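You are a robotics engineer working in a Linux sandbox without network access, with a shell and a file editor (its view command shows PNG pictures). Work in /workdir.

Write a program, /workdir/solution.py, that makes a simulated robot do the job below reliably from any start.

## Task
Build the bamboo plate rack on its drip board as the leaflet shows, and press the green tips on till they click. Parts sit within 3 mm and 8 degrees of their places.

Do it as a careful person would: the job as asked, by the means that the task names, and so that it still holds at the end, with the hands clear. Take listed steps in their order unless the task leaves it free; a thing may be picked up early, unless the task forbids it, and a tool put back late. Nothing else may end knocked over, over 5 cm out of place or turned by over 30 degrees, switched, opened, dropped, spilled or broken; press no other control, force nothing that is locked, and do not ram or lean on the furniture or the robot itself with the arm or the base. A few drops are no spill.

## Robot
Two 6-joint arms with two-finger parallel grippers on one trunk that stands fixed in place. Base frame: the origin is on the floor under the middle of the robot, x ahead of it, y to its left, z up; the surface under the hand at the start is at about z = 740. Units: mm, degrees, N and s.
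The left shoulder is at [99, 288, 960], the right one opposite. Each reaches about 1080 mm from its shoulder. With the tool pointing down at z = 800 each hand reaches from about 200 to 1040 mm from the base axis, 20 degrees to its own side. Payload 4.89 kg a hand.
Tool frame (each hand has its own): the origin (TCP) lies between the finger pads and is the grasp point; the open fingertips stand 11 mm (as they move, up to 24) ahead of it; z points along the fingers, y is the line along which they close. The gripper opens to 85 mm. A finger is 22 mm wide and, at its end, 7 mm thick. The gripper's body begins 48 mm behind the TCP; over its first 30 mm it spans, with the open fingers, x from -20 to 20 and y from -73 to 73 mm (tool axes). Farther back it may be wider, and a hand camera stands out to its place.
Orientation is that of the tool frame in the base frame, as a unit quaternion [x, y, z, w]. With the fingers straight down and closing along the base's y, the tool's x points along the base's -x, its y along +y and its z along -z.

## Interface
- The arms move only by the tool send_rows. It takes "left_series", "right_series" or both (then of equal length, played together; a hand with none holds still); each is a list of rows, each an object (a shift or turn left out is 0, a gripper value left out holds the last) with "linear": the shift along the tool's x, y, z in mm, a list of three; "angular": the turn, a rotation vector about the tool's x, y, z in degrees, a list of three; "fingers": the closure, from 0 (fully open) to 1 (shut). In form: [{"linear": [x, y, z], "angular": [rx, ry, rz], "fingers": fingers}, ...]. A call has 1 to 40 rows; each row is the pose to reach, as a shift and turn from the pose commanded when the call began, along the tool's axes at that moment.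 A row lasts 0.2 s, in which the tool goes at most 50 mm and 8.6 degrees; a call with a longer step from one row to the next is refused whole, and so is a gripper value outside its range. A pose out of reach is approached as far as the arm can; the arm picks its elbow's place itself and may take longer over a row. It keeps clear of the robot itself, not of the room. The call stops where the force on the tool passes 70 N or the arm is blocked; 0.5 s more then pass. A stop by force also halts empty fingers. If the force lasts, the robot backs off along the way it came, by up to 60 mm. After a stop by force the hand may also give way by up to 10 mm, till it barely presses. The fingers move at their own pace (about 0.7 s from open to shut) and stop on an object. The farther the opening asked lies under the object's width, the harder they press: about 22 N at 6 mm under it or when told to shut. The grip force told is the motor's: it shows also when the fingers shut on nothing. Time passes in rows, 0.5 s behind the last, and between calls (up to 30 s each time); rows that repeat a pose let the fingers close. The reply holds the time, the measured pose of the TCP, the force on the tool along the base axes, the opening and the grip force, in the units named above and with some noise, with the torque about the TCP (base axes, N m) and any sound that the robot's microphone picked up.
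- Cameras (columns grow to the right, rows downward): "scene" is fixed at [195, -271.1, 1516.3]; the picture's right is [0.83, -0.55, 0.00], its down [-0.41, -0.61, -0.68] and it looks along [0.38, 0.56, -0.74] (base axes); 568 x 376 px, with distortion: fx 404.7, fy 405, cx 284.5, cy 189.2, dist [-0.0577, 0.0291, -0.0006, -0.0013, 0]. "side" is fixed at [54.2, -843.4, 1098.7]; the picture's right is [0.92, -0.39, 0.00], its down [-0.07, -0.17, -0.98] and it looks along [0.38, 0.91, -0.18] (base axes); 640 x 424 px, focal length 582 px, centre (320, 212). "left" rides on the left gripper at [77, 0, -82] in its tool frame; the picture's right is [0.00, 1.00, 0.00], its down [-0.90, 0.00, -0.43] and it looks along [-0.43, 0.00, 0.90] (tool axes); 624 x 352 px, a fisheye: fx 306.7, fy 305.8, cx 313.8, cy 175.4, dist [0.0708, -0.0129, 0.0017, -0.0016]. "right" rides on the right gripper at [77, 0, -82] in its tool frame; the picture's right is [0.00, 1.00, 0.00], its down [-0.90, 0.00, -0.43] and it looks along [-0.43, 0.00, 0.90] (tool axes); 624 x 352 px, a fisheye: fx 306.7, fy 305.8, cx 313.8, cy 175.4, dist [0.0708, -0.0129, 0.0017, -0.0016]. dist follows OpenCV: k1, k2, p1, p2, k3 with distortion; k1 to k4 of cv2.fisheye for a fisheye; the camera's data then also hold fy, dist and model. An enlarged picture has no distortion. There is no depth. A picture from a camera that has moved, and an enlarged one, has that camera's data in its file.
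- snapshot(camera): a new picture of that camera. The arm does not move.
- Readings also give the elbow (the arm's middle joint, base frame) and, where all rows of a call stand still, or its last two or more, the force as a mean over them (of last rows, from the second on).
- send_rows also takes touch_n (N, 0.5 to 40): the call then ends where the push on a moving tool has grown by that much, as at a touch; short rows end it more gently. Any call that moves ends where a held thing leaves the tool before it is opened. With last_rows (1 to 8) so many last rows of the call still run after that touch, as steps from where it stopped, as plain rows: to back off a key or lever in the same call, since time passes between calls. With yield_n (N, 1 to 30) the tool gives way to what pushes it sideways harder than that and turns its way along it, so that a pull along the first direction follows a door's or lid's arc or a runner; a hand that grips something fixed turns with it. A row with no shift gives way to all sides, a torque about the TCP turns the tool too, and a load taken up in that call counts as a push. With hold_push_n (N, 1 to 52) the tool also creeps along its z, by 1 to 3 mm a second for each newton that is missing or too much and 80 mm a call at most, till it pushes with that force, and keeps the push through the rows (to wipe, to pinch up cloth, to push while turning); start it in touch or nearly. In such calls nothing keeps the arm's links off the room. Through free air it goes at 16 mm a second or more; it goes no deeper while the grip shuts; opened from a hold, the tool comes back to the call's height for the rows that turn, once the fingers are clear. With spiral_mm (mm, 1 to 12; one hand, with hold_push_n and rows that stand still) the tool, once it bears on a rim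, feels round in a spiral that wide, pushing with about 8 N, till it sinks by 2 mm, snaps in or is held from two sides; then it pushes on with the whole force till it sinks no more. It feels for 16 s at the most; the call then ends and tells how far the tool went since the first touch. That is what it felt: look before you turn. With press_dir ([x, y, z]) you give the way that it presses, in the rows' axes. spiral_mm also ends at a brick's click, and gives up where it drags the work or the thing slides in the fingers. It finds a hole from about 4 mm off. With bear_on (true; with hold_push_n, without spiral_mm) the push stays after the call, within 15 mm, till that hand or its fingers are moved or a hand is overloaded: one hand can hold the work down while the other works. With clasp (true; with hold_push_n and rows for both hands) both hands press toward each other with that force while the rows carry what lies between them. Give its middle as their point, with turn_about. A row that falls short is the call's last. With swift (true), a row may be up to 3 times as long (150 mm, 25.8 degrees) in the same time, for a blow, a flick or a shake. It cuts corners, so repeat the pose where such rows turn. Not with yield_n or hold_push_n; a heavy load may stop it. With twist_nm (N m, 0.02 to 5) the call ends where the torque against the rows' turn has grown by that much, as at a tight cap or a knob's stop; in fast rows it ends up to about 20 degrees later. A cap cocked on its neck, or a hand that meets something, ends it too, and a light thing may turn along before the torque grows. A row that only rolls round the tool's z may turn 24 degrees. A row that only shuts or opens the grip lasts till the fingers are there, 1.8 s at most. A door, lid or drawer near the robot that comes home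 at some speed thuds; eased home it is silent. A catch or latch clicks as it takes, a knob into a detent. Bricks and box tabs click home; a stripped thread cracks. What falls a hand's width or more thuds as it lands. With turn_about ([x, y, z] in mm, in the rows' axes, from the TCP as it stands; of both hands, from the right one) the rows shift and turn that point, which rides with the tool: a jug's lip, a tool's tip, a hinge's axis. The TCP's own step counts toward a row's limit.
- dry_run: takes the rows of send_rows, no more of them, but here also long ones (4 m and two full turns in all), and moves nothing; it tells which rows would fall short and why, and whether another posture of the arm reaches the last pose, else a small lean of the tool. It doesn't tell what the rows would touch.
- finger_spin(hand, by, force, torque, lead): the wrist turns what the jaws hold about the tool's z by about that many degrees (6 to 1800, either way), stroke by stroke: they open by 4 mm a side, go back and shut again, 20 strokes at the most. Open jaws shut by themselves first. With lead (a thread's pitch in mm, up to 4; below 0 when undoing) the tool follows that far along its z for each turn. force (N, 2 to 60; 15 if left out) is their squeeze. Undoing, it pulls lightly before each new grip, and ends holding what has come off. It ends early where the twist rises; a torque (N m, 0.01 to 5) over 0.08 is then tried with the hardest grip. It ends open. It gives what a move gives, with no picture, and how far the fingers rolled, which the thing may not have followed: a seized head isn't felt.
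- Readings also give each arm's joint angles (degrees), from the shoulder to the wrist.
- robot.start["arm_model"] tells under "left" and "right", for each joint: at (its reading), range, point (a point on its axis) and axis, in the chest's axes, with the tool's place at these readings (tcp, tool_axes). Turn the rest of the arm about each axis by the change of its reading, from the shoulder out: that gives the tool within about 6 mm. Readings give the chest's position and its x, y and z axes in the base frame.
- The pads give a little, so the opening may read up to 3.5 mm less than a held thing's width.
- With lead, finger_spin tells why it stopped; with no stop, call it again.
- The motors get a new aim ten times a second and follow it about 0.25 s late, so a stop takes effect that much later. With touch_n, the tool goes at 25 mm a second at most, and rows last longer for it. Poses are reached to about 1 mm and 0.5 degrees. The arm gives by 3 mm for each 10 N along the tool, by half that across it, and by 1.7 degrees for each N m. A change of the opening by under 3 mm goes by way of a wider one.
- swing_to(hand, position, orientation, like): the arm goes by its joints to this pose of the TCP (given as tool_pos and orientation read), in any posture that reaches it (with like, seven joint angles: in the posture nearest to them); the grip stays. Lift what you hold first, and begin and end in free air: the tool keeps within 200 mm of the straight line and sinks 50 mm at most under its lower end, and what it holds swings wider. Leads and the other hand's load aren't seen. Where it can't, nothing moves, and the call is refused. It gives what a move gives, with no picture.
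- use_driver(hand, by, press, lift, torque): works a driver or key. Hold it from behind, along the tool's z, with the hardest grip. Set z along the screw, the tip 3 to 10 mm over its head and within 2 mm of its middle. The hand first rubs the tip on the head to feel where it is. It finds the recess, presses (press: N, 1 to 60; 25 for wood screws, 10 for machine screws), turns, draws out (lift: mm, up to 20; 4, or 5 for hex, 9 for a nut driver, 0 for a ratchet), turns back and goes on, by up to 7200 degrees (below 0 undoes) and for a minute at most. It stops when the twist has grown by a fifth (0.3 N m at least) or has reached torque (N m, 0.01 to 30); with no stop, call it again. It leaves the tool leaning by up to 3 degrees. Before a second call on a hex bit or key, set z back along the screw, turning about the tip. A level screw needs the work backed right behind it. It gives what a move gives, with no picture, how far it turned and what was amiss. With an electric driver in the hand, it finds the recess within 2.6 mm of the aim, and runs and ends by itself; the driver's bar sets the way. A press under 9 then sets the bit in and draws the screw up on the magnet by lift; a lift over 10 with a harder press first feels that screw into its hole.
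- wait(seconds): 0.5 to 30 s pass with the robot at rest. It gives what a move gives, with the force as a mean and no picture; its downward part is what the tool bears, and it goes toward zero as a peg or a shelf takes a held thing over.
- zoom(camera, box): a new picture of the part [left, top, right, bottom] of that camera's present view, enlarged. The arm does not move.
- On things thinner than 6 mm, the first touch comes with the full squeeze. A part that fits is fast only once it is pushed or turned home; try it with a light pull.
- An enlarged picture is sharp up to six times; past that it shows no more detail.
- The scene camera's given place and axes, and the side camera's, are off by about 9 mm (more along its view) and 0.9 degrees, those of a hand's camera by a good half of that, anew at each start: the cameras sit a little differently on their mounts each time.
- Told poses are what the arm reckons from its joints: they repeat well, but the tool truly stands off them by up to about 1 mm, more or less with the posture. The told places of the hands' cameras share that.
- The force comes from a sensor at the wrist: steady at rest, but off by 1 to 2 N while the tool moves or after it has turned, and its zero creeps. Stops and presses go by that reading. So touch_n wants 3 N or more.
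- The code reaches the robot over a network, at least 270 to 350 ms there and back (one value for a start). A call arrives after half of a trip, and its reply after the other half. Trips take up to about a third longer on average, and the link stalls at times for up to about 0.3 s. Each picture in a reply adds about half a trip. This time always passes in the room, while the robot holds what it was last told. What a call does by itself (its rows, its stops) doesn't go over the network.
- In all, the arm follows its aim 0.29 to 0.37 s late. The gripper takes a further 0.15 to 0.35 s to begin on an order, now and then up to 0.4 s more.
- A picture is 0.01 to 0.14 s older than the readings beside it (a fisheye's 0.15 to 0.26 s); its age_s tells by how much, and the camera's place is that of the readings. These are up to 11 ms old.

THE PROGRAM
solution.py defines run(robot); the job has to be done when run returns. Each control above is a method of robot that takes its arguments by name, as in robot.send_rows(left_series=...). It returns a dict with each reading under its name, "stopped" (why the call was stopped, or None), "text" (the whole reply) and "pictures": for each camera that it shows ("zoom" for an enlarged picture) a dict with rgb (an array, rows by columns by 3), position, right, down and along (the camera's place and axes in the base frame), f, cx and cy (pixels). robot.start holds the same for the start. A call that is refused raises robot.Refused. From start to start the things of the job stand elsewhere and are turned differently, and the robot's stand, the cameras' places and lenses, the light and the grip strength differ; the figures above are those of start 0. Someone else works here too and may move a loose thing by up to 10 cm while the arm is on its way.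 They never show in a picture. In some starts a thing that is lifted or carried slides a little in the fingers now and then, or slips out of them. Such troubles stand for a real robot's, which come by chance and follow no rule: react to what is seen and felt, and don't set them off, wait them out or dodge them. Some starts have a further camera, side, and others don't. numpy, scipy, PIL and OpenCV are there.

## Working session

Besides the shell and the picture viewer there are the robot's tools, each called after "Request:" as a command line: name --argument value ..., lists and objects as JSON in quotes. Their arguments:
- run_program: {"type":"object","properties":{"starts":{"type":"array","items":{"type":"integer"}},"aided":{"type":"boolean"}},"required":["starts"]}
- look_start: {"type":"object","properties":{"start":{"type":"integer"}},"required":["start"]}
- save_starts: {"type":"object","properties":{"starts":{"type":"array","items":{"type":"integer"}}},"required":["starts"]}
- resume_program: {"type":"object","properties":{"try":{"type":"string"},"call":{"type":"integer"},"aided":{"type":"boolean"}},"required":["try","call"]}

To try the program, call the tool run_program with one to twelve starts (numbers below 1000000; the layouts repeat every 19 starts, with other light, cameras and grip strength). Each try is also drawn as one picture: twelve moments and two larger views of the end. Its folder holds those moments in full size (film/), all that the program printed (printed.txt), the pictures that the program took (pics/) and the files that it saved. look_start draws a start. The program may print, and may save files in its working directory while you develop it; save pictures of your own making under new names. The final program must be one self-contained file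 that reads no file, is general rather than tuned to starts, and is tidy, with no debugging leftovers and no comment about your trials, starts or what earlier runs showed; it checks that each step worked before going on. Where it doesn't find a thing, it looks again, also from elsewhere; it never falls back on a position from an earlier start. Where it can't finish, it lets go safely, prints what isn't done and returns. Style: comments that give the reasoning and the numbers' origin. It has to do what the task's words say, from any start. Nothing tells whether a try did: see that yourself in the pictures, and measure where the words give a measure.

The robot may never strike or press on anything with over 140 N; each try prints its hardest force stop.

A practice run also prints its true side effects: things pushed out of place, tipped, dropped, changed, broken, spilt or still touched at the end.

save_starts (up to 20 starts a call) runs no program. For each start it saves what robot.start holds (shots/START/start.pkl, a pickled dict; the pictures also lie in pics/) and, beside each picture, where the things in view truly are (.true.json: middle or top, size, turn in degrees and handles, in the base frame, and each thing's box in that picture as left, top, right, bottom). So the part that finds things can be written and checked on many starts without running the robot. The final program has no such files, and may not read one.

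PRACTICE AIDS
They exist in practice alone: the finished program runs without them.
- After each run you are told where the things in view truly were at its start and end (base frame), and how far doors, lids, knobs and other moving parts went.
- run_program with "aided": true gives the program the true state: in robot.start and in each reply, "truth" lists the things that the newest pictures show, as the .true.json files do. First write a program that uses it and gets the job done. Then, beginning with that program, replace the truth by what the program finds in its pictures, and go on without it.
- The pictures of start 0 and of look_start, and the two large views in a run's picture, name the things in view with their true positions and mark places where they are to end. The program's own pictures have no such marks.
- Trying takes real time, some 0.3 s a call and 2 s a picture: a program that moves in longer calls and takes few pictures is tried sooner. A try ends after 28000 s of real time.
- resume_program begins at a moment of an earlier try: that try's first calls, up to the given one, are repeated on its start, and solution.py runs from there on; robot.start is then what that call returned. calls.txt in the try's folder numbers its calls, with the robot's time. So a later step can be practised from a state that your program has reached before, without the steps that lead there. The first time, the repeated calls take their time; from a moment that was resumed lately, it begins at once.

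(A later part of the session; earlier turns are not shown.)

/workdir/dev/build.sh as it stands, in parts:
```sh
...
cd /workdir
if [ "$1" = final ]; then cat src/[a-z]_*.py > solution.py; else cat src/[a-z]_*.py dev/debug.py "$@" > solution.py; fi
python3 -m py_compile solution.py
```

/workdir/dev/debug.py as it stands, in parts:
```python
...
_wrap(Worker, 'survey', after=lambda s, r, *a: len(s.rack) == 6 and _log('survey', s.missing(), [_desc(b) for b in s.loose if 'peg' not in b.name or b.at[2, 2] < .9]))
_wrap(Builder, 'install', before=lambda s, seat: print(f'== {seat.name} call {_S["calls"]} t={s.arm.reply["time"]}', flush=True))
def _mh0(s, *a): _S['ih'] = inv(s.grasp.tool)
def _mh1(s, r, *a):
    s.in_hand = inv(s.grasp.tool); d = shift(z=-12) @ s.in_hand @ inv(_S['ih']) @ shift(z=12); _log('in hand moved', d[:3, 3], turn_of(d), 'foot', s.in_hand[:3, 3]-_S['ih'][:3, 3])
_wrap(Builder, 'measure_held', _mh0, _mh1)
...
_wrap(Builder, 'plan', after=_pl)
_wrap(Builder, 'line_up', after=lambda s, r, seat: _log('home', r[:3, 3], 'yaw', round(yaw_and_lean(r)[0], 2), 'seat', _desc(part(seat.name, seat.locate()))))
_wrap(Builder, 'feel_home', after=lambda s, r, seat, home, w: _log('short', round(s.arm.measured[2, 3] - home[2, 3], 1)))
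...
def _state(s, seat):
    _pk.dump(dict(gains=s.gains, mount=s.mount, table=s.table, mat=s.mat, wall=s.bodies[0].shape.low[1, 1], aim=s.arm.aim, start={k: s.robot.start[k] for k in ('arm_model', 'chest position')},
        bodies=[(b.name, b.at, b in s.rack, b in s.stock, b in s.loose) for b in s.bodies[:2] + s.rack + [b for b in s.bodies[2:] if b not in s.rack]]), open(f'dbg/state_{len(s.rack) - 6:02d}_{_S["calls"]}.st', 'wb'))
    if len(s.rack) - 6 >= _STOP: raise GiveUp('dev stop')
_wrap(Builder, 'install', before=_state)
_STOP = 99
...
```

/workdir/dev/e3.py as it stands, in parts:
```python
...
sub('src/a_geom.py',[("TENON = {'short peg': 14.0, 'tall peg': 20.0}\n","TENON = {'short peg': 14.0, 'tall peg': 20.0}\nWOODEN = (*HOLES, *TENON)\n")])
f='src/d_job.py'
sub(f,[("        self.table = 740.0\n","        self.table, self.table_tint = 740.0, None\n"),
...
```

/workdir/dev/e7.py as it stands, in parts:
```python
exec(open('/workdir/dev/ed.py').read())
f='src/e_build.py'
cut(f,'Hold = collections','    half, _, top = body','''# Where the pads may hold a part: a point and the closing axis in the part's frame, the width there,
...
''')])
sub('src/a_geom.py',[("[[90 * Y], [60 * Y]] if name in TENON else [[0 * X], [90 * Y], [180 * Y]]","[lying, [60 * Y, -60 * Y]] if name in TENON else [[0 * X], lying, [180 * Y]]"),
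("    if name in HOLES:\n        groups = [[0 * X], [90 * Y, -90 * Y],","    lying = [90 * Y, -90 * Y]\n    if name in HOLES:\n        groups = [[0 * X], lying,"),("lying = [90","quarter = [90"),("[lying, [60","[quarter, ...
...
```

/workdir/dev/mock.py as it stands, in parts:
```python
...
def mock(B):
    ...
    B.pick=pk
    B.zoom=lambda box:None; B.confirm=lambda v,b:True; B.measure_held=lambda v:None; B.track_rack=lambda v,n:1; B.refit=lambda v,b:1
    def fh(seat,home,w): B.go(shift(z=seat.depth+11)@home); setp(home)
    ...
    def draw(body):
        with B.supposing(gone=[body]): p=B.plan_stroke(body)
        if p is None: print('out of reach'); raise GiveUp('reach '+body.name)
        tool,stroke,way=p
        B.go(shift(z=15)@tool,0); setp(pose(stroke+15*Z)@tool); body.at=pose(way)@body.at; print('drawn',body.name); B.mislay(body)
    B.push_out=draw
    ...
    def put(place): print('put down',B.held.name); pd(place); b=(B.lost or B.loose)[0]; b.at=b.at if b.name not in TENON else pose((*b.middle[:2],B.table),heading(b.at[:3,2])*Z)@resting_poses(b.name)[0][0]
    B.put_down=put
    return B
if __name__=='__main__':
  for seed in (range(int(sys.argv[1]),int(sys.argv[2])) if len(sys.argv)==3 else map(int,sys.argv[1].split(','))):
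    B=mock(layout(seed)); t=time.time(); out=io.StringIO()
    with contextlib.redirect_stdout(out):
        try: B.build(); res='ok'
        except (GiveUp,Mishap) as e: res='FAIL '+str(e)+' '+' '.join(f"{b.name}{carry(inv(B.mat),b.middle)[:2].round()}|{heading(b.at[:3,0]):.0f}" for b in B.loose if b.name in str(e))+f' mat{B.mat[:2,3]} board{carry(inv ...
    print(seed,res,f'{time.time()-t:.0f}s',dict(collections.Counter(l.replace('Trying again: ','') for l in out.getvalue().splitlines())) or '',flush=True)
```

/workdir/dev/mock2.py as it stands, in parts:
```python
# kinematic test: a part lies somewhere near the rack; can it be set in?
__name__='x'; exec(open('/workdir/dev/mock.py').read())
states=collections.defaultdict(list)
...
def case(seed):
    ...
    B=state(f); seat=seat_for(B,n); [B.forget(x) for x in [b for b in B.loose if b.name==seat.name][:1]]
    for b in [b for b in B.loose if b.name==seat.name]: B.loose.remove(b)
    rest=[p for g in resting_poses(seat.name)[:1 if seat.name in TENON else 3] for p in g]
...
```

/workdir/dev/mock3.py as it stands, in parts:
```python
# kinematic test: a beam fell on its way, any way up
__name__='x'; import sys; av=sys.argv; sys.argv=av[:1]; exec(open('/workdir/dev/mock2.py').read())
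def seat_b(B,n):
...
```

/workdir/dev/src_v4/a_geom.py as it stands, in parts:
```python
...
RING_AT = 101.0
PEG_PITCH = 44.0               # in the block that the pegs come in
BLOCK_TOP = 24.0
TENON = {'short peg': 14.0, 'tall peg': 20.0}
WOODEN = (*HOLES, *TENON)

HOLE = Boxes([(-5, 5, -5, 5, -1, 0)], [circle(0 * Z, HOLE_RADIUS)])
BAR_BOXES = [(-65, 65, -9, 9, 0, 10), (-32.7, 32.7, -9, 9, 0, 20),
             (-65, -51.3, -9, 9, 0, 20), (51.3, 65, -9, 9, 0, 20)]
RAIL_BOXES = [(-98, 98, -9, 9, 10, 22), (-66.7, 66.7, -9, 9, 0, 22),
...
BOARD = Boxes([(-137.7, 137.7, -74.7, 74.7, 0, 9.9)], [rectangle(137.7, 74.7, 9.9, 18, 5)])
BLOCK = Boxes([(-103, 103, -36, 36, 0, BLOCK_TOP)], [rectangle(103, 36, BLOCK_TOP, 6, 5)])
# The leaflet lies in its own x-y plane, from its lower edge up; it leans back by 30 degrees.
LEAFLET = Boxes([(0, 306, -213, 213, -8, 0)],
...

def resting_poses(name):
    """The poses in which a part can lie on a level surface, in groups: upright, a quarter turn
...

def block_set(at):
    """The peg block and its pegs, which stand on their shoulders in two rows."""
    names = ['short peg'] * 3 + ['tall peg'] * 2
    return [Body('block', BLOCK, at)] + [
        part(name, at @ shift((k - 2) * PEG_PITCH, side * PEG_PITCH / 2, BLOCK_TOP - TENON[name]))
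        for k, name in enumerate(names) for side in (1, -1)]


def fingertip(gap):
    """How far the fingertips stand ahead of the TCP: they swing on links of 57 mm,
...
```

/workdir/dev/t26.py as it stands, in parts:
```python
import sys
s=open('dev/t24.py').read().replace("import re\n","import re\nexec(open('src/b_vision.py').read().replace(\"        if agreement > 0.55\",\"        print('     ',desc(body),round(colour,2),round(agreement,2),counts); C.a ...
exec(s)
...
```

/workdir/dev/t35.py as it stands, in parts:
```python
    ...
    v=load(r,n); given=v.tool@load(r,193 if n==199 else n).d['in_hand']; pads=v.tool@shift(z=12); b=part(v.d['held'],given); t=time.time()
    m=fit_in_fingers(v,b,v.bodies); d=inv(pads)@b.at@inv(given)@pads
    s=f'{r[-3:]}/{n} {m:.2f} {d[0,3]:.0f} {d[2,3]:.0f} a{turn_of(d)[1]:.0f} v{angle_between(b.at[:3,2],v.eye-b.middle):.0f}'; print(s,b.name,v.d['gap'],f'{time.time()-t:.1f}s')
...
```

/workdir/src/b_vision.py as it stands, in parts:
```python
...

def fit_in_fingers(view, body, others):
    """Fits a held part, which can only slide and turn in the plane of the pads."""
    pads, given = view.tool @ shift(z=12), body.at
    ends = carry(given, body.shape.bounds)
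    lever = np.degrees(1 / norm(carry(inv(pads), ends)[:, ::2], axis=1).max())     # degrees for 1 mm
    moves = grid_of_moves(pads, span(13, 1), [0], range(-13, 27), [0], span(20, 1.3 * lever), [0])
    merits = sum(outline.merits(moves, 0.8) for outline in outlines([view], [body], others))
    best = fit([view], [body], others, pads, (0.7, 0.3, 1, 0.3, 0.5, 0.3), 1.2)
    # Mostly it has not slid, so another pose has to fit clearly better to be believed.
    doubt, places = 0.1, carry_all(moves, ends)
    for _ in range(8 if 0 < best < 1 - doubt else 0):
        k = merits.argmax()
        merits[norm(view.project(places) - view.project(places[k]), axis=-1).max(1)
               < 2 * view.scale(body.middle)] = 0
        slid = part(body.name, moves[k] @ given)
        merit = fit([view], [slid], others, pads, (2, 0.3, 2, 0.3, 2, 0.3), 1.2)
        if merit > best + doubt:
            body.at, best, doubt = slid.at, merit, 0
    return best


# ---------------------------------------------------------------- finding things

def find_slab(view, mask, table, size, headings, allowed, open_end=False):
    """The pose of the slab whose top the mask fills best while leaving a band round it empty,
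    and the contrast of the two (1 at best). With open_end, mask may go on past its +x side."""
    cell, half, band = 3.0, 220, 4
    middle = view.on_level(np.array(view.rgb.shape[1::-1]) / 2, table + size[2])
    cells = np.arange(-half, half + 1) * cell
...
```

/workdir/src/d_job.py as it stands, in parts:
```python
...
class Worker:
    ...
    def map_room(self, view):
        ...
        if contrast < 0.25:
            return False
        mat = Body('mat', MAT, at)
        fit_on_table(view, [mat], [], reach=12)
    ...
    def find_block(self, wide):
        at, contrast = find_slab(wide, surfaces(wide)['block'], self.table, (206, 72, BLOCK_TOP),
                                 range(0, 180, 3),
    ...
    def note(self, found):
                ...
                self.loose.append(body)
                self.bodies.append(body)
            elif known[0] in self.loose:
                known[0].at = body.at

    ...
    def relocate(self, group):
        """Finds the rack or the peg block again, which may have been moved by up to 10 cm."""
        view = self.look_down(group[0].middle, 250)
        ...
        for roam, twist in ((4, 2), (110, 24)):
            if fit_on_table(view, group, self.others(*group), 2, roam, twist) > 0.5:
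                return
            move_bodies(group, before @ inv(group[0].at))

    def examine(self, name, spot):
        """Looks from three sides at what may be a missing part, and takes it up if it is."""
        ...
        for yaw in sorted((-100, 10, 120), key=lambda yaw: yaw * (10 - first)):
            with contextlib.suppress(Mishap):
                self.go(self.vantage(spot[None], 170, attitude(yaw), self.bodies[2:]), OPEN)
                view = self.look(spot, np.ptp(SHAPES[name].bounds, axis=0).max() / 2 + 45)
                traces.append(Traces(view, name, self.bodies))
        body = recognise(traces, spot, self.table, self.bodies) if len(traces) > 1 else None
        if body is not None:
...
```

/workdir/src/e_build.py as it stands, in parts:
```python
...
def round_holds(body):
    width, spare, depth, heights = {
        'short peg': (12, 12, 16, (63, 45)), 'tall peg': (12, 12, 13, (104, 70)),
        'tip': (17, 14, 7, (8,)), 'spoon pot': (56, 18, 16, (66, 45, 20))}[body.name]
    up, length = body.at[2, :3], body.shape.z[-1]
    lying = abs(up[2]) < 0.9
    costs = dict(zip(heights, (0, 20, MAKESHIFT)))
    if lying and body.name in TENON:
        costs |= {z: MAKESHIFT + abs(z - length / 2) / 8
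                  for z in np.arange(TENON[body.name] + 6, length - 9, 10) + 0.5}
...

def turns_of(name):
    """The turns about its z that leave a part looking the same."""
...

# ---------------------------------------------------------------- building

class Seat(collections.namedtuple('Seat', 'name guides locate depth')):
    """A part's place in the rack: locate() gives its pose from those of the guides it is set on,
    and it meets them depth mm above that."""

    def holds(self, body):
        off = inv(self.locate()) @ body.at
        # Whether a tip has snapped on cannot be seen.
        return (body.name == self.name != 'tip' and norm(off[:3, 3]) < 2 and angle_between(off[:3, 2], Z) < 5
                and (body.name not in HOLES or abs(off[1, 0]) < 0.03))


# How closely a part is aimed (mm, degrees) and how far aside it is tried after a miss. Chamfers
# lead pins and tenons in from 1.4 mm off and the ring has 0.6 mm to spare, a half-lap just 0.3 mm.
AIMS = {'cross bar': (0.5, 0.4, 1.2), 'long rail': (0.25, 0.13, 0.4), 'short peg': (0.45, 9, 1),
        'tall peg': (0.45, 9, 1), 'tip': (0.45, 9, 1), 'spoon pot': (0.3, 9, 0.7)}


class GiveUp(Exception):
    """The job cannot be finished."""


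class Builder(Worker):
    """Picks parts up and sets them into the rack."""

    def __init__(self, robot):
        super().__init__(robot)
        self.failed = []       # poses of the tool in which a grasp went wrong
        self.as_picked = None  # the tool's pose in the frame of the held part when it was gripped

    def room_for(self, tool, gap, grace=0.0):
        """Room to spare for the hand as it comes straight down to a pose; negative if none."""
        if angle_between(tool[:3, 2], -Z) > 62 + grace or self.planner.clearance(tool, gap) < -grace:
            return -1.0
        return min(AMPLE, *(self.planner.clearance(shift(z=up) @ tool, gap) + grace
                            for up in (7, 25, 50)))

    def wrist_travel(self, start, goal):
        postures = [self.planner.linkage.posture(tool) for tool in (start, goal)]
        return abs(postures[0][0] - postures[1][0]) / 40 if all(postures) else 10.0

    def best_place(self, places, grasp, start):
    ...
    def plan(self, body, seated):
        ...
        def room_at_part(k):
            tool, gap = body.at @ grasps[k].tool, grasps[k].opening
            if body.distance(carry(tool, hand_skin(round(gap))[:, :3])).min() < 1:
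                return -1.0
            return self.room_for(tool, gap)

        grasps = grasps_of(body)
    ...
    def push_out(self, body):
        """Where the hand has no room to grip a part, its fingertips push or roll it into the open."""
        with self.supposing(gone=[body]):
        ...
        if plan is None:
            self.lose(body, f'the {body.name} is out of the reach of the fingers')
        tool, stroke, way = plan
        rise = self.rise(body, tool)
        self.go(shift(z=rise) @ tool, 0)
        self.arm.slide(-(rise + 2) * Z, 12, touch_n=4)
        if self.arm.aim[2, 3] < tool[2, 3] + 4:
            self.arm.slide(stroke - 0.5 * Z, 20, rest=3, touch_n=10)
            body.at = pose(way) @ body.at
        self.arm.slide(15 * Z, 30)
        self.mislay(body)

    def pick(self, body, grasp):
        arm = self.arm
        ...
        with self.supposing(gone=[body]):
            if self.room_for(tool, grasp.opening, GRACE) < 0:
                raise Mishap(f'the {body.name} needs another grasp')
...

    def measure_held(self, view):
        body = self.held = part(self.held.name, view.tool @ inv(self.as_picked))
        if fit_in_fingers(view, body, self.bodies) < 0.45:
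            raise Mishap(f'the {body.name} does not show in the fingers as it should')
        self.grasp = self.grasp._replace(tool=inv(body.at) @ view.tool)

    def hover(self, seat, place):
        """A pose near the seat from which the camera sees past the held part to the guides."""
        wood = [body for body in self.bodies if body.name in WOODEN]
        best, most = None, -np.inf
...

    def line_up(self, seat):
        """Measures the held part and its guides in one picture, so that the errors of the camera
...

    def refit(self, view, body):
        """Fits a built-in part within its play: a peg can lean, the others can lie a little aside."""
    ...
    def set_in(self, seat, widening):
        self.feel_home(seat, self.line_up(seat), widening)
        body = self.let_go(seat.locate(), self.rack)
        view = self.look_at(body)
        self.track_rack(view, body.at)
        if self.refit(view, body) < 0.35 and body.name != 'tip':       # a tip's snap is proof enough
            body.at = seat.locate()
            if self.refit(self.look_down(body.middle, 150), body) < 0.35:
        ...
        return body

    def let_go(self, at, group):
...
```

```bash
cd /workdir && cp -r src dev/src_v5 && python3 - <<'EOF'
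exec(open('dev/ed.py').read())
sub('src/a_geom.py',[("""PEG_PITCH = 44.0               # in the block that the pegs come in
BLOCK_TOP = 24.0
TENON = {'short peg': 14.0, 'tall peg': 20.0}
WOODEN = (*HOLES, *TENON)
""","""TENON = {'short peg': 14.0, 'tall peg': 20.0}
WOODEN = (*HOLES, *TENON)
# The pegs come in a block 24 high, standing on their shoulders in two rows of holes 9 wide.
IN_BLOCK = [(name, shift(44 * (k - 2), y, 24 - TENON[name]))
            for k, name in enumerate(['short peg'] * 3 + ['tall peg'] * 2) for y in (22, -22)]
"""),("""BLOCK = Boxes([(-103, 103, -36, 36, 0, BLOCK_TOP)], [rectangle(103, 36, BLOCK_TOP, 6, 5)])
""","""BLOCK = Boxes([(-103, 103, -36, 36, 0, 24)],
              [rectangle(103, 36, 24, 6, 5), *(circle((*at[:2, 3], 24), 4.5) for _, at in IN_BLOCK)])
""")])
cut('src/a_geom.py','def block_set(at):','def fingertip','''def block_set(at):
    """The peg block and its pegs."""
    return [Body('block', BLOCK, at)] + [part(name, at @ place) for name, place in IN_BLOCK]


''')
sub('src/d_job.py',[("(206, 72, BLOCK_TOP)","(206, 72, 24)")])
cut('src/b_vision.py','def fit_in_fingers','# ---------------------------------------------------------------- finding things','''def fit_in_fingers(view, body, others):
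    """Fits a held part, which can slide and turn in the plane of the pads; False if it cannot."""
    pads, given = view.tool @ shift(z=12), body.at
    ends = carry(given, body.shape.bounds)
    lever = np.degrees(1 / norm(carry(inv(pads), ends)[:, ::2], axis=1).max())     # degrees for 1 mm
    as_given = outlines([view], [body], others)
    first = fit([view], [body], others, pads, (0.7, 0.3, 1, 0.3, 0.5, 0.3), 1.2)
    # Mostly it has not slid, so another pose has to fit clearly better to be believed, and better
    # than the 0.6 that a wrong one reaches by sharing the part's sides and one end.
    wanted, found = max(first + 0.1, 0.65), first > 0.45
    if wanted > 1 or not as_given:
        return found
    moves = grid_of_moves(pads, span(14, 1), [0], range(-13, 27), [0], span(34, 1.3 * lever), [0])
    merits = as_given[0].merits(moves, 0.8) * view.within(view.project((moves @ given)[:, :3, 3]), 20)
    pixels = view.project(carry_all(moves, ends))
    for _ in range(10):
        k = merits.argmax()
        merits[norm(pixels - pixels[k], axis=-1).max(1) < 2 * view.scale(body.middle)] = 0
        slid = part(body.name, moves[k] @ given)
        merit = fit([view], [slid], others, pads, (2, 0.3, 2, 0.3, 2, 0.3), 1.2)
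        # Seen end-on, a peg's outline is so small that it fits anywhere.
        end_on = body.name in TENON and angle_between(slid.at[:3, 2], view.eye - slid.middle) < 12
        if merit > wanted and not end_on:
            body.at, wanted, found = slid.at, merit, True
    return found


''')
sub('src/e_build.py',[("""    width, spare, depth, heights = {
        'short peg': (12, 12, 16, (63, 45)), 'tall peg': (12, 12, 13, (104, 70)),
        'tip': (17, 14, 7, (8,)), 'spoon pot': (56, 18, 16, (66, 45, 20))}[body.name]
    up, length = body.at[2, :3], body.shape.z[-1]
    lying = abs(up[2]) < 0.9
    costs = dict(zip(heights, (0, 20, MAKESHIFT)))
    if lying and body.name in TENON:
""","""    # The cost of each height: best is a grip with the whole length of the pads.
    width, spare, depth, costs = {'short peg': (12, 12, 16, {54: 0, 63: 7, 45: 20}),
                                  'tall peg': (12, 12, 13, {92: 0, 104: 7, 70: 20}),
                                  'tip': (17, 14, 7, {8: 0}),
                                  'spoon pot': (56, 18, 16, {66: 0, 45: 20, 20: MAKESHIFT})}[body.name]
    up, length = body.at[2, :3], body.shape.z[-1]
    lying = abs(up[2]) < 0.9
    if lying and body.name in TENON:
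""")])
cut('src/e_build.py',"class Seat(","# How closely a part is aimed",'''class Seat(collections.namedtuple('Seat', 'name guides locate depth')):
    """A part's place: locate() gives its pose from those of the guides that it is set on, and it
    meets them depth mm above that."""

    def poses(self):
        """All the poses in which the part looks the same."""
        return [self.locate() @ spin(Z, a) for a in range(0, 360, 180 if self.name in HOLES else 15)]

    def filled(self):
        return part(self.name, self.locate())

    def holds(self, body, slack=2.0):
        off = inv(self.locate()) @ body.at
        return (body.name == self.name and norm(off[:3, 3]) < slack
                and angle_between(off[:3, 2], Z) < 2.5 * slack
                and (body.name not in HOLES or abs(off[1, 0]) < slack / 70))


def bar_seat(pins):
    return Seat('cross bar', pins, lambda: pins[0].at @ shift(y=17) @ spin(Z, 90), 9)


def rail_seat(bars, x):
    def locate():
        a, b = (carry(bar.at, x * X) for bar in bars)
        return pose((a + b) / 2, heading(b - a) * Z)
    return Seat('long rail', bars, locate, 20)


def peg_seat(name, base, place):
    return Seat(name, [base], lambda: base.at @ place, TENON[name])


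def peg_seats(rails):
    """Short pegs go in the three middle holes of each rail, tall ones at the corners."""
    return [peg_seat(name, rail, pose(hole - TENON[name] * Z))
            for name, holes in (('short peg', RAIL_HOLES[1:4]), ('tall peg', RAIL_HOLES[::4]))
            for rail in rails for hole in holes]


def tip_seats(bodies):
    return [Seat('tip', [peg], lambda peg=peg: pose(carry(peg.at, 120 * Z)), 8)
            for peg in named('tall peg', bodies)]


''')
cut('src/e_build.py',"def turns_of(name):","# ---------------------------------------------------------------- building","")
sub('src/a_geom.py',[("def resting_poses(name):",'''def named(name, bodies):
    return [body for body in bodies if body.name == name]


def resting_poses(name):''')])
sub('src/e_build.py',[("""        self.as_picked = None  # the tool's pose in the frame of the held part when it was gripped
""","""        self.as_picked = None  # the tool's pose in the frame of the held part when it was gripped
        self.errands = []      # the tries that are left for the held part: its seat and a widening
"""),
("""    def wrist_travel(self""",'''    def room_at(self, body, grasp, grace=0.0):
        """Room to spare for a grasp of a part, which is not itself among the bodies."""
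        tool = body.at @ grasp.tool
        room = self.room_for(tool, grasp.opening, grace)
        hand = carry(tool, hand_skin(round(grasp.opening))[:, :3])
        return -1.0 if room < 0 or body.distance(hand).min() < 1 else room

    def within_reach(self, body, gone=(), added=(), room=0.0):
        """Whether a part could be gripped if some bodies were gone and others were there."""
        with self.supposing([body, *gone], added):
            return any(self.room_at(body, grasp) > room for grasp in grasps_of(body))

    def wrist_travel(self'''),
("""            tool, gap = body.at @ grasps[k].tool, grasps[k].opening
            if body.distance(carry(tool, hand_skin(round(gap))[:, :3])).min() < 1:
                return -1.0
            return self.room_for(tool, gap)
""","""            return self.room_at(body, grasps[k])
"""),("if self.room_for(tool, grasp.opening, GRACE) < 0:","if self.room_at(body, grasp, GRACE) < 0:"),
('''its fingertips push or roll it into the open."""''','''its fingertips push or roll it into the open;
        False if there is no room for that either."""'''),
("""            self.lose(body, f'the {body.name} is out of the reach of the fingers')
""","""            return False
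"""),("""        self.arm.slide(15 * Z, 30)
        self.mislay(body)
""","""        self.arm.slide(15 * Z, 30)
        self.mislay(body)
        return True
"""),("""        rise = self.rise(body, tool)
        self.go(shift(z=rise) @ tool, grasp.opening)
        # A last look from close by, for the part may have been moved since it was seen.
        if not self.confirm(self.look_at(body), body):
            if body in self.stock:
                self.relocate(self.stock)
            self.lose(body, f'the {body.name} is not where it was')
""","""        # A last look from close by, for the part may have been moved since it was seen. So may the
        # block, and till then the fingers stay above its tall pegs.
        rise = self.rise(body, tool) + (28 if body in named('short peg', self.stock) else 0)
        self.go(shift(z=rise) @ tool, grasp.opening)
        before = body.at
        if not self.confirm(self.look_at(body), body):
            body.at = before
            if body in self.stock and self.relocate(self.stock) and norm((body.at - before)[:3, 3]) > 3:
                raise Mishap('the peg block has been moved')
            self.lose(body, f'the {body.name} is not where it was')
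""")])
cut('src/e_build.py',"    def measure_held(self","    def hover(",'''    def measure_held(self, view):
        """Finds how the held part sits in the fingers; False if it sits in no way that can be told."""
        body = part(self.held.name, view.tool @ inv(self.as_picked))
        if not fit_in_fingers(view, body, self.bodies):
            return False
        self.held, self.grasp = body, self.grasp._replace(tool=inv(body.at) @ view.tool)
        return True

''')
cut('src/e_build.py',"    def line_up(self","    def refit(",'''    def line_up(self, seat, group):
        """Measures the held part and its guides in one picture, so that the errors of the camera
        and the arm drop out; gives the tool's pose for the part at home."""
        place = self.place_in(seat)
        self.go(self.hover(seat, place))
        self.held.at = self.arm.aim @ inv(self.grasp.tool)
        foot = part(seat.name, place).skin
        view = self.look_over(np.vstack([foot[foot[:, 2] < place[2, 3] + 25], self.held.skin]), 20)
        if not (self.measure_held(view) or self.measure_held(self.look_over(self.held.skin, 60))):
            self.errands = []
            raise Mishap(f'the {seat.name} hangs askew in the fingers')
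        merit = self.track(group, view, place)
        merit = min((self.refit(view, guide) for guide in seat.guides if guide.name in SHAPES
                     and Outline(view, [guide], self.others(guide)).usable), default=merit)
        if merit < 0.45:
            self.relocate(group)
            raise Mishap(f'the place of the {seat.name} was not where it had been')
        return self.place_in(seat) @ self.grasp.tool

    def place_in(self, seat):
        place, _ = self.best_place(seat.poses(), self.grasp, self.arm.aim)
        if place is None:
            self.errands = []
            raise Mishap(f'the {seat.name} cannot be set in as it is held')
        return place

    def track(self, group, view, near):
        """The board and the block lie loose, so all that stands on them may have slid a little."""
        firm = [body for body in group if body.name in HOLES or body.name not in SHAPES]
        frame, others, before = pose(near[:3, 3]), self.others(*firm), firm[0].at
        if Outline(view, firm, others).agreement() < 0.45:
            moves = grid_of_moves(frame, span(4, 0.7), span(4, 0.7), [0], [0], [0], span(1, 0.5))
            search([view], firm, others, moves, 0.7)
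        merit = fit([view], firm, others, frame, (1, 1, 0, 0, 0, 0.2), 1.2)
        if merit < 0.45:
            move_bodies(firm, before @ inv(firm[0].at))
        move_bodies([body for body in group if body not in firm], firm[0].at @ inv(before))
        return merit

''')
sub('src/e_build.py',[("""        place = self.place_in(seat)
        self.go(self.hover(seat, place))
""","""        place, _ = self.best_place(seat.poses(), self.grasp, self.arm.aim)
        if place is None:
            raise Mishap(f'the {seat.name} cannot be set in as it is held')
        turn = inv(seat.locate()) @ place
        self.go(self.hover(seat, place))
"""),("""        return self.place_in(seat) @ self.grasp.tool

    def place_in(self, seat):
        place, _ = self.best_place(seat.poses(), self.grasp, self.arm.aim)
        if place is None:
            self.errands = []
            raise Mishap(f'the {seat.name} cannot be set in as it is held')
        return place
""","""        home = seat.locate() @ turn @ self.grasp.tool
        if self.room_for(home, self.grasp.opening, 2 * GRACE) < 0:
            raise Mishap(f'the {seat.name} has shifted in the fingers')
        return home
"""),("""        self.feel_home(seat, self.line_up(seat), widening)
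        body = self.let_go(seat.locate(), self.rack)
        view = self.look_at(body)
        self.track_rack(view, body.at)
""","""        groups = [self.rack] if seat.guides[0] in self.rack else [self.stock, self.loose]
        self.feel_home(seat, self.line_up(seat, groups[0]), widening)
        body = self.let_go(seat.locate(), groups)
        view = self.look_at(body)
        self.track(groups[0], view, body.at)
"""),("""does not show in its place')
        return body
""","""does not show in its place')
"""),("def let_go(self, at, group):","def let_go(self, at, groups):"),("""        self.bodies.append(body)
        group.append(body)
""","""        for group in (self.bodies, *groups):
            group.append(body)
"""),("""        body = self.let_go(place, self.loose)
        self.loose.insert(0, self.loose.pop())
""","""        body = self.let_go(place, [])
        self.loose.insert(0, body)
"""),("""        self.go(shift(z=25) @ place @ self.grasp.tool)
        if place""","""        self.go(shift(z=40) @ place @ self.grasp.tool)
        if place"""),("""            with contextlib.suppress(Mishap):
                self.measure_held(self.look_at(self.held))
            self.go(shift(z=25) @ place @ self.grasp.tool)
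        self.arm.slide(-32 * Z, 12, touch_n=4)
""","""            planned = self.grasp
            self.measure_held(self.look_at(self.held))
            if self.room_for(place @ self.grasp.tool, planned.opening, 2 * GRACE) < 0:
                self.grasp = planned
            self.go(shift(z=40) @ place @ self.grasp.tool)
        self.arm.slide(-47 * Z, 12, touch_n=4)
""")])
cut('src/e_build.py',"    def fetch(self","    def withdraw(",'''    def lift(self, body, seat):
        """Picks a part up for a seat. With no seat, or no grasp that suits it, the part is brought
        to a better place. False if it cannot be gripped."""
        plan = self.plan(body, seat.poses() if seat else [])
        if plan is None:
            return False
        grasp, place = plan
        self.errands = [(seat, widening) for widening in (1, 1.4, 1.8) if place is None]
        self.pick(body, grasp)
        if place is not None:
            self.put_down(place)
        return True

    def spare_hole(self, name):
        """The seat in the block that is farthest from the pegs still there; None but for a peg."""
        seats = [peg_seat(name, self.stock[0], place) for kind, place in IN_BLOCK if kind == name]
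        return max(seats, default=None, key=lambda seat: min(
            (norm((peg.at - seat.locate())[:2, 3]) for peg in self.stock[1:]), default=0))

    def make_way(self, body):
        """Takes away one of the parts that keep the hand from a part; False if that is of no use.
        A peg can be drawn out of the rack again until it has its tip, and waits in the block."""
        capped = [seat.guides[0] for seat in tip_seats(self.rack) if self.is_filled(seat)]
        gone = [other for other in self.loose + self.rack if other not in (body, *capped, *self.stock)
                and (other in self.loose or other.name in TENON)]
        if not self.within_reach(body, gone, room=3):
            return False
        for other in sorted(gone, key=lambda other: -norm(other.middle - body.middle)):
            if self.within_reach(body, set(gone) - {other}, room=3):
                gone.remove(other)
        return any(self.lift(other, self.spare_hole(other.name)) for other in gone)

    def fetch(self, bodies, seat):
        """Picks up one of the parts, or does something toward that; False if nothing can be done."""
        return (any(self.lift(body, seat if body.name == seat.name else None) for body in bodies)
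                or self.make_way(bodies[0]) or self.push_out(bodies[0]))

    def shut_in(self):
        """The loose parts that the pegs, once they all stand, would keep the hand from."""
        pegs = [seat.filled() for seat in peg_seats(named('long rail', self.rack))]
        pegs += [seat.filled() for seat in tip_seats(pegs)]
        return [body for body in self.loose if body not in self.stock
                and not self.within_reach(body, self.stock[1:], pegs, 3)]

    def is_filled(self, seat):
        return any(seat.holds(body, 15) for body in self.rack)

    def seats(self):
        """Yields the seats in the leaflet's order. Each rests on parts that come before it, so
        the list holds only up to the first empty one."""
        pins = named('pin', self.rack)
        yield from (bar_seat(pins[:2]), bar_seat(pins[2:]))
        # The far side first, so that the hand need not reach over what it has built.
        yield from sorted((rail_seat(named('cross bar', self.rack), x) for x in (-42, 42)),
                          key=lambda seat: -seat.locate()[0, 3])
        yield from peg_seats(named('long rail', self.rack))
        yield from tip_seats(self.rack)
        ring, = named('ring', self.rack)
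        yield Seat('spoon pot', [ring], lambda: ring.at, 9)

    def advance(self, seat):
        """Takes the next step toward filling a seat."""
        if self.held is None:
            self.find_lost()
            if not named(seat.name, self.loose):
                self.hunt(seat.name)
            bodies = named(seat.name, self.loose)
            if not bodies:
                raise GiveUp(f'no {seat.name} is to be found')
            # What went missing at its seat may turn out to be in it; a tip, though, has to click.
            if seat.holds(bodies[0]) and seat.name != 'tip':
                self.loose.remove(bodies[0])
                self.rack.append(bodies[0])
                return
            urgent = [] if seat.name in HOLES else self.shut_in()
            if not (any(self.fetch([body], seat) for body in urgent) or self.fetch(bodies, seat)):
                self.lose(bodies[0], f'the {seat.name} is out of the reach of the fingers')
        if self.held and self.errands:
            self.set_in(*self.errands.pop(0))
        elif self.held:
            self.put_aside()       # this grasp has had its tries: the part is to be taken afresh

    def build(self):
        steps = collections.Counter()
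        while seat := next(itertools.filterfalse(self.is_filled, self.seats()), None):
            steps[len(self.rack)] += 1
            if steps[len(self.rack)] > 20:
                raise GiveUp(f'a {seat.name} could not be set in')
            try:
                self.advance(seat)
            except Mishap as mishap:
                self.recover(mishap)

''')
sub('src/d_job.py',[('''which may have been moved by up to 10 cm."""''','''which may have been moved by up to 10 cm."""'''),("""2, roam, twist) > 0.5:
                return
            move_bodies(group, before @ inv(group[0].at))
""","""2, roam, twist) > 0.5:
                return True
            move_bodies(group, before @ inv(group[0].at))
        return False
""")])
# dev hooks
sub('dev/debug.py',[("_wrap(Builder, 'install', before=lambda","_wrap(Builder, 'advance', before=lambda"),("_wrap(Builder, 'install', before=_state)","_wrap(Builder, 'advance', before=_state)"),
("lambda s, r, seat: _log('home'","lambda s, r, seat, g: _log('home'"),("_log('in hand moved',","_log('in hand moved' if r else 'in hand NOT FOUND',"),
("start={k: s.robot.start[k] for k in ('arm_model', 'chest position')},","start={k: s.robot.start[k] for k in ('arm_model', 'chest position')}, lens={k: v for k, v in s.lens.items() if k != 'rgb'}, lost=[(b.name, b.at) for b in s.lost], held=s.held and s.held.name,")])
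sub('dev/mock.py',[("B.measure_held=lambda v:None; B.track_rack=lambda v,n:1","B.measure_held=lambda v:True; B.track=lambda g,v,n:1"),
("if p is None: print('out of reach'); raise GiveUp('reach '+body.name)","if p is None: return False"),("B.mislay(body)","B.mislay(body); return True"),
("    B.put_down=put\n","""    B.put_down=put
    lose=B.lose
    def ls(b,why):
        if 'reach' in why: raise GiveUp('reach '+b.name)
        lose(b,why)
    B.lose=ls
    si=B.set_in
    def set_in(seat,w):
        if seat.guides[0] in B.stock: print('back',seat.name)
        si(seat,w)
    B.set_in=set_in
    def install(seat):
        n=len(B.rack); adv=B.advance
        def a(s):
            if len(B.rack)>n: raise StopIteration
            adv(s)
        B.advance=a
        try: B.build()
        except StopIteration: pass
    B.install=install
""")])
sub('dev/mock2.py',[("for b in [b for b in B.loose if b.name==seat.name]: B.loose.remove(b)","for b in [b for b in B.loose if b.name==seat.name and b not in B.stock]: B.forget(b)")])
EOF
cat > dev/mock6.py <<'EOF'
# the two real cases of run 022
import sys; sys.argv=sys.argv[:1]; exec(open('/workdir/dev/mock2.py').read())
for r,n in (('022_start2004',236),('022_start2001',368)):
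    f=sorted(glob.glob(f'runs/{r}/dbg/state_*.st'))[-1]; B=state(f); vs=[load(r,k) for k in nums(r) if n-8<k<=n]
    name='short peg' if '2004' in r else 'tall peg'
    B.forget([b for b in B.stock if b.name==name and all(norm(b.middle-o.middle)>5 for o in vs[0].bodies)][0])
    spot=np.array([722.4,310.9,754.6] if '2004' in r else [726.1,271.8,755.3])
    b=recognise([Traces(v,name,B.bodies) for v in vs],spot,B.table,B.bodies); print(desc(b)); B.loose.insert(0,b); B.bodies.append(b)
    mock(B); t=time.time(); B.build(); print(len(B.rack),time.time()-t)
EOF
export OMP_NUM_THREADS=1; (timeout 570 python3 dev/mock2.py 0 30 > /tmp/m1.txt 2>&1 &  timeout 570 python3 dev/mock6.py > /tmp/m2.txt 2>&1; sed -i 's/m=fit_in_fingers(v,b,v.bodies);/m=fit_in_fingers(v,b,v.bodies)*Outline(v,[b],v.bodies).agreement();/' dev/t35.py; python3 dev/t35.py >> /tmp/m2.txt; wait); cut -c1-170 /tmp/m1.txt /tmp/m2.txt
```

```text
0 ok tip(619.2,436.4,739.6|5.9 t0.0) 25s {'back tall peg': 1, 'put down tip': 1}
1 ok tall peg(788.3,280.0,779.0|-135.5 t90.0) 5s 
2 ok tip(626.0,437.8,748.7|54.0 t90.0) 8s {'put down tip': 1}
3 ok tip(445.1,393.6,740.0|-150.4 t0.0) 16s {'put down tip': 1}
4 ok tip(731.1,411.3,748.4|29.1 t90.0) 10s {'put down tip': 1}
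5 ok tip(689.9,288.9,758.9|-0.3 t90.0) 7s {'put down tip': 1}
6 ok tall peg(722.4,456.2,746.2|18.6 t90.0) 115s {'drawn tall peg': 2, 'put down tall peg': 1}
7 ok spoon pot(537.0,88.5,824.6|-102.5 t180.0) 36s {'put down spoon pot': 1}
8 ok tip(693.4,478.4,748.4|38.5 t90.0) 8s {'put down tip': 1}
9 ok tall peg(668.5,527.2,745.6|-6.0 t90.0) 219s 
10 ok tip(782.8,233.2,739.9|153.2 t0.0) 3s 
11 ok short peg(771.3,258.5,778.3|46.7 t90.0) 15s 
12 ok tall peg(571.9,152.4,745.9|41.4 t90.0) 10s {'put down tall peg': 1}
13 ok tip(419.7,268.5,739.6|94.1 t0.0) 2s 
14 ok short peg(758.1,209.8,745.6|-91.3 t90.0) 38s {'drawn short peg': 1}
15 ok tip(566.3,272.7,740.2|-78.7 t0.0) 2s 
16 ok tall peg(493.2,288.5,745.6|55.8 t90.0) 16s {'put down tall peg': 1}
17 ok tip(713.9,171.1,758.9|77.4 t90.0) 8s {'put down tip': 1}
18 ok tip(631.9,214.6,756.0|-150.2 t180.0) 25s {'put down tip': 1}
Traceback (most recent call last):
  File "/workdir/dev/mock6.py", line 8, in <module>
    b=recognise([Traces(v,name,B.bodies) for v in vs],spot,B.table,B.bodies); print(desc(b)); B.loose.insert(0,b); B.bodies.append(b)
  File "/workdir/src/b_vision.py", line 481, in recognise
    edges = sum(outline.merits(moves, step) for outline in outlines(pictures, [body], known))
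  File "/workdir/src/b_vision.py", line 481, in <genexpr>
    edges = sum(outline.merits(moves, step) for outline in outlines(pictures, [body], known))
                ^^^^^^^^^^^^^^
AttributeError: 'Outline' object has no attribute 'merits'
171/440 0.00 0 -0 a0 v32 tall peg 11.9 3.0s
174/173 0.00 0 0 a-0 v37 short peg 11.5 1.8s
176/357 0.72 5 2 a-6 v21 short peg 12.0 2.1s
180/306 0.85 -0 20 a-0 v30 tall peg 12.2 3.2s
180/465 0.87 -2 3 a-7 v27 tall peg 12.2 3.6s
180/500 0.73 -0 0 a0 v27 tall peg 12.2 4.0s
180/544 0.81 -1 -9 a-1 v29 tall peg 11.8 3.8s
186/324 0.90 3 20 a0 v28 short peg 11.5 1.9s
186/360 0.92 -3 4 a-7 v20 short peg 11.5 2.1s
186/399 0.92 -0 0 a-9 v12 short peg 11.5 2.0s
004/193 0.00 0 -0 a0 v35 short peg 12.0 2.0s
004/199 0.00 0 0 a-0 v35 short peg 12.0 2.1s
174/494 0.00 0 0 a0 v41 tip 17.1 1.3s
174/531 0.00 0 1 a0 v29 tip 16.5 1.2s
012/326 0.77 -1 -2 a5 v45 tip 17.2 1.2s
171/60 0.00 0 1 a0 v19 cross bar 18.5 2.0s
160/52 1.00 0 26 a-6 v28 cross bar 0.0 1.8s
176/625 0.90 -16 10 a-0 v37 spoon pot 54.0 3.4s
```

```bash
cd /workdir && wc -l src/* && ls dev runs
```

```text
   319 src/a_geom.py
   499 src/b_vision.py
   225 src/c_arm.py
   348 src/d_job.py
   655 src/e_build.py
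  2046 total
dev:
base.py
beams.py
build.sh
cal0.py
cal1.py
cal_s0.npy
debug.py
drop.py
dump.py
e1.py
e2.py
e3.py
e4.py
e5.py
e6.py
e7.py
ed.py
exp1.py
f.sh
lg.sh
m0.png
m1.png
meas.py
mock.py
mock2.py
mock3.py
mock4.py
mock5.py
mock6.py
mont.py
off.py
s
src_v1
src_v2
src_v3
src_v4
src_v5
stop4.py
t.png
t1.py
t10.py
t11.py
t12.py
t13.py
t14.py
t15.py
t16.py
t17.py
t18.py
t19.py
t2.png
t2.py
t20.py
t21.py
t22.py
t23.py
t24.py
t25.py
t26.py
t27.py
t28.py
t29.py
t3.py
t30.py
t31.py
t32.py
t33.py
t34.py
t35.py
t36.py
t37.py
t4.py
t5.py
t6.py
t7.py
t8.py
t9.py
tile.py
tr.py
tr2.py
two.py
v1.py
v2.py
x.py

runs:
002_start0
003_start0
004_start0
005_start0
006_start0
006_start10
006_start12
006_start2
006_start4
006_start6
007_start16
008_start9
009_start9
010_start28
010_start47
011_start16
011_start28
012_start28
013_start16
013_start28
014_start114
014_start115
014_start118
014_start120
014_start126
014_start9
016_start133
016_start134
016_start140
016_start145
017_start134
017_start135
017_start136
017_start137
017_start139
017_start140
017_start141
017_start143
019_start154
019_start155
019_start157
019_start160
019_start163
019_start165
019_start166
019_start167
019_start169
019_start170
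020_start171
020_start174
020_start176
020_start178
020_start180
020_start184
020_start186
020_start188
021_start172
021_start173
021_start175
021_start177
021_start179
021_start181
021_start183
021_start185
021_start187
021_start188
022_start2000
022_start2001
022_start2002
022_start2003
022_start2004
022_start2005
022_start2012
022_start2015
022_start2031
022_start2034
```

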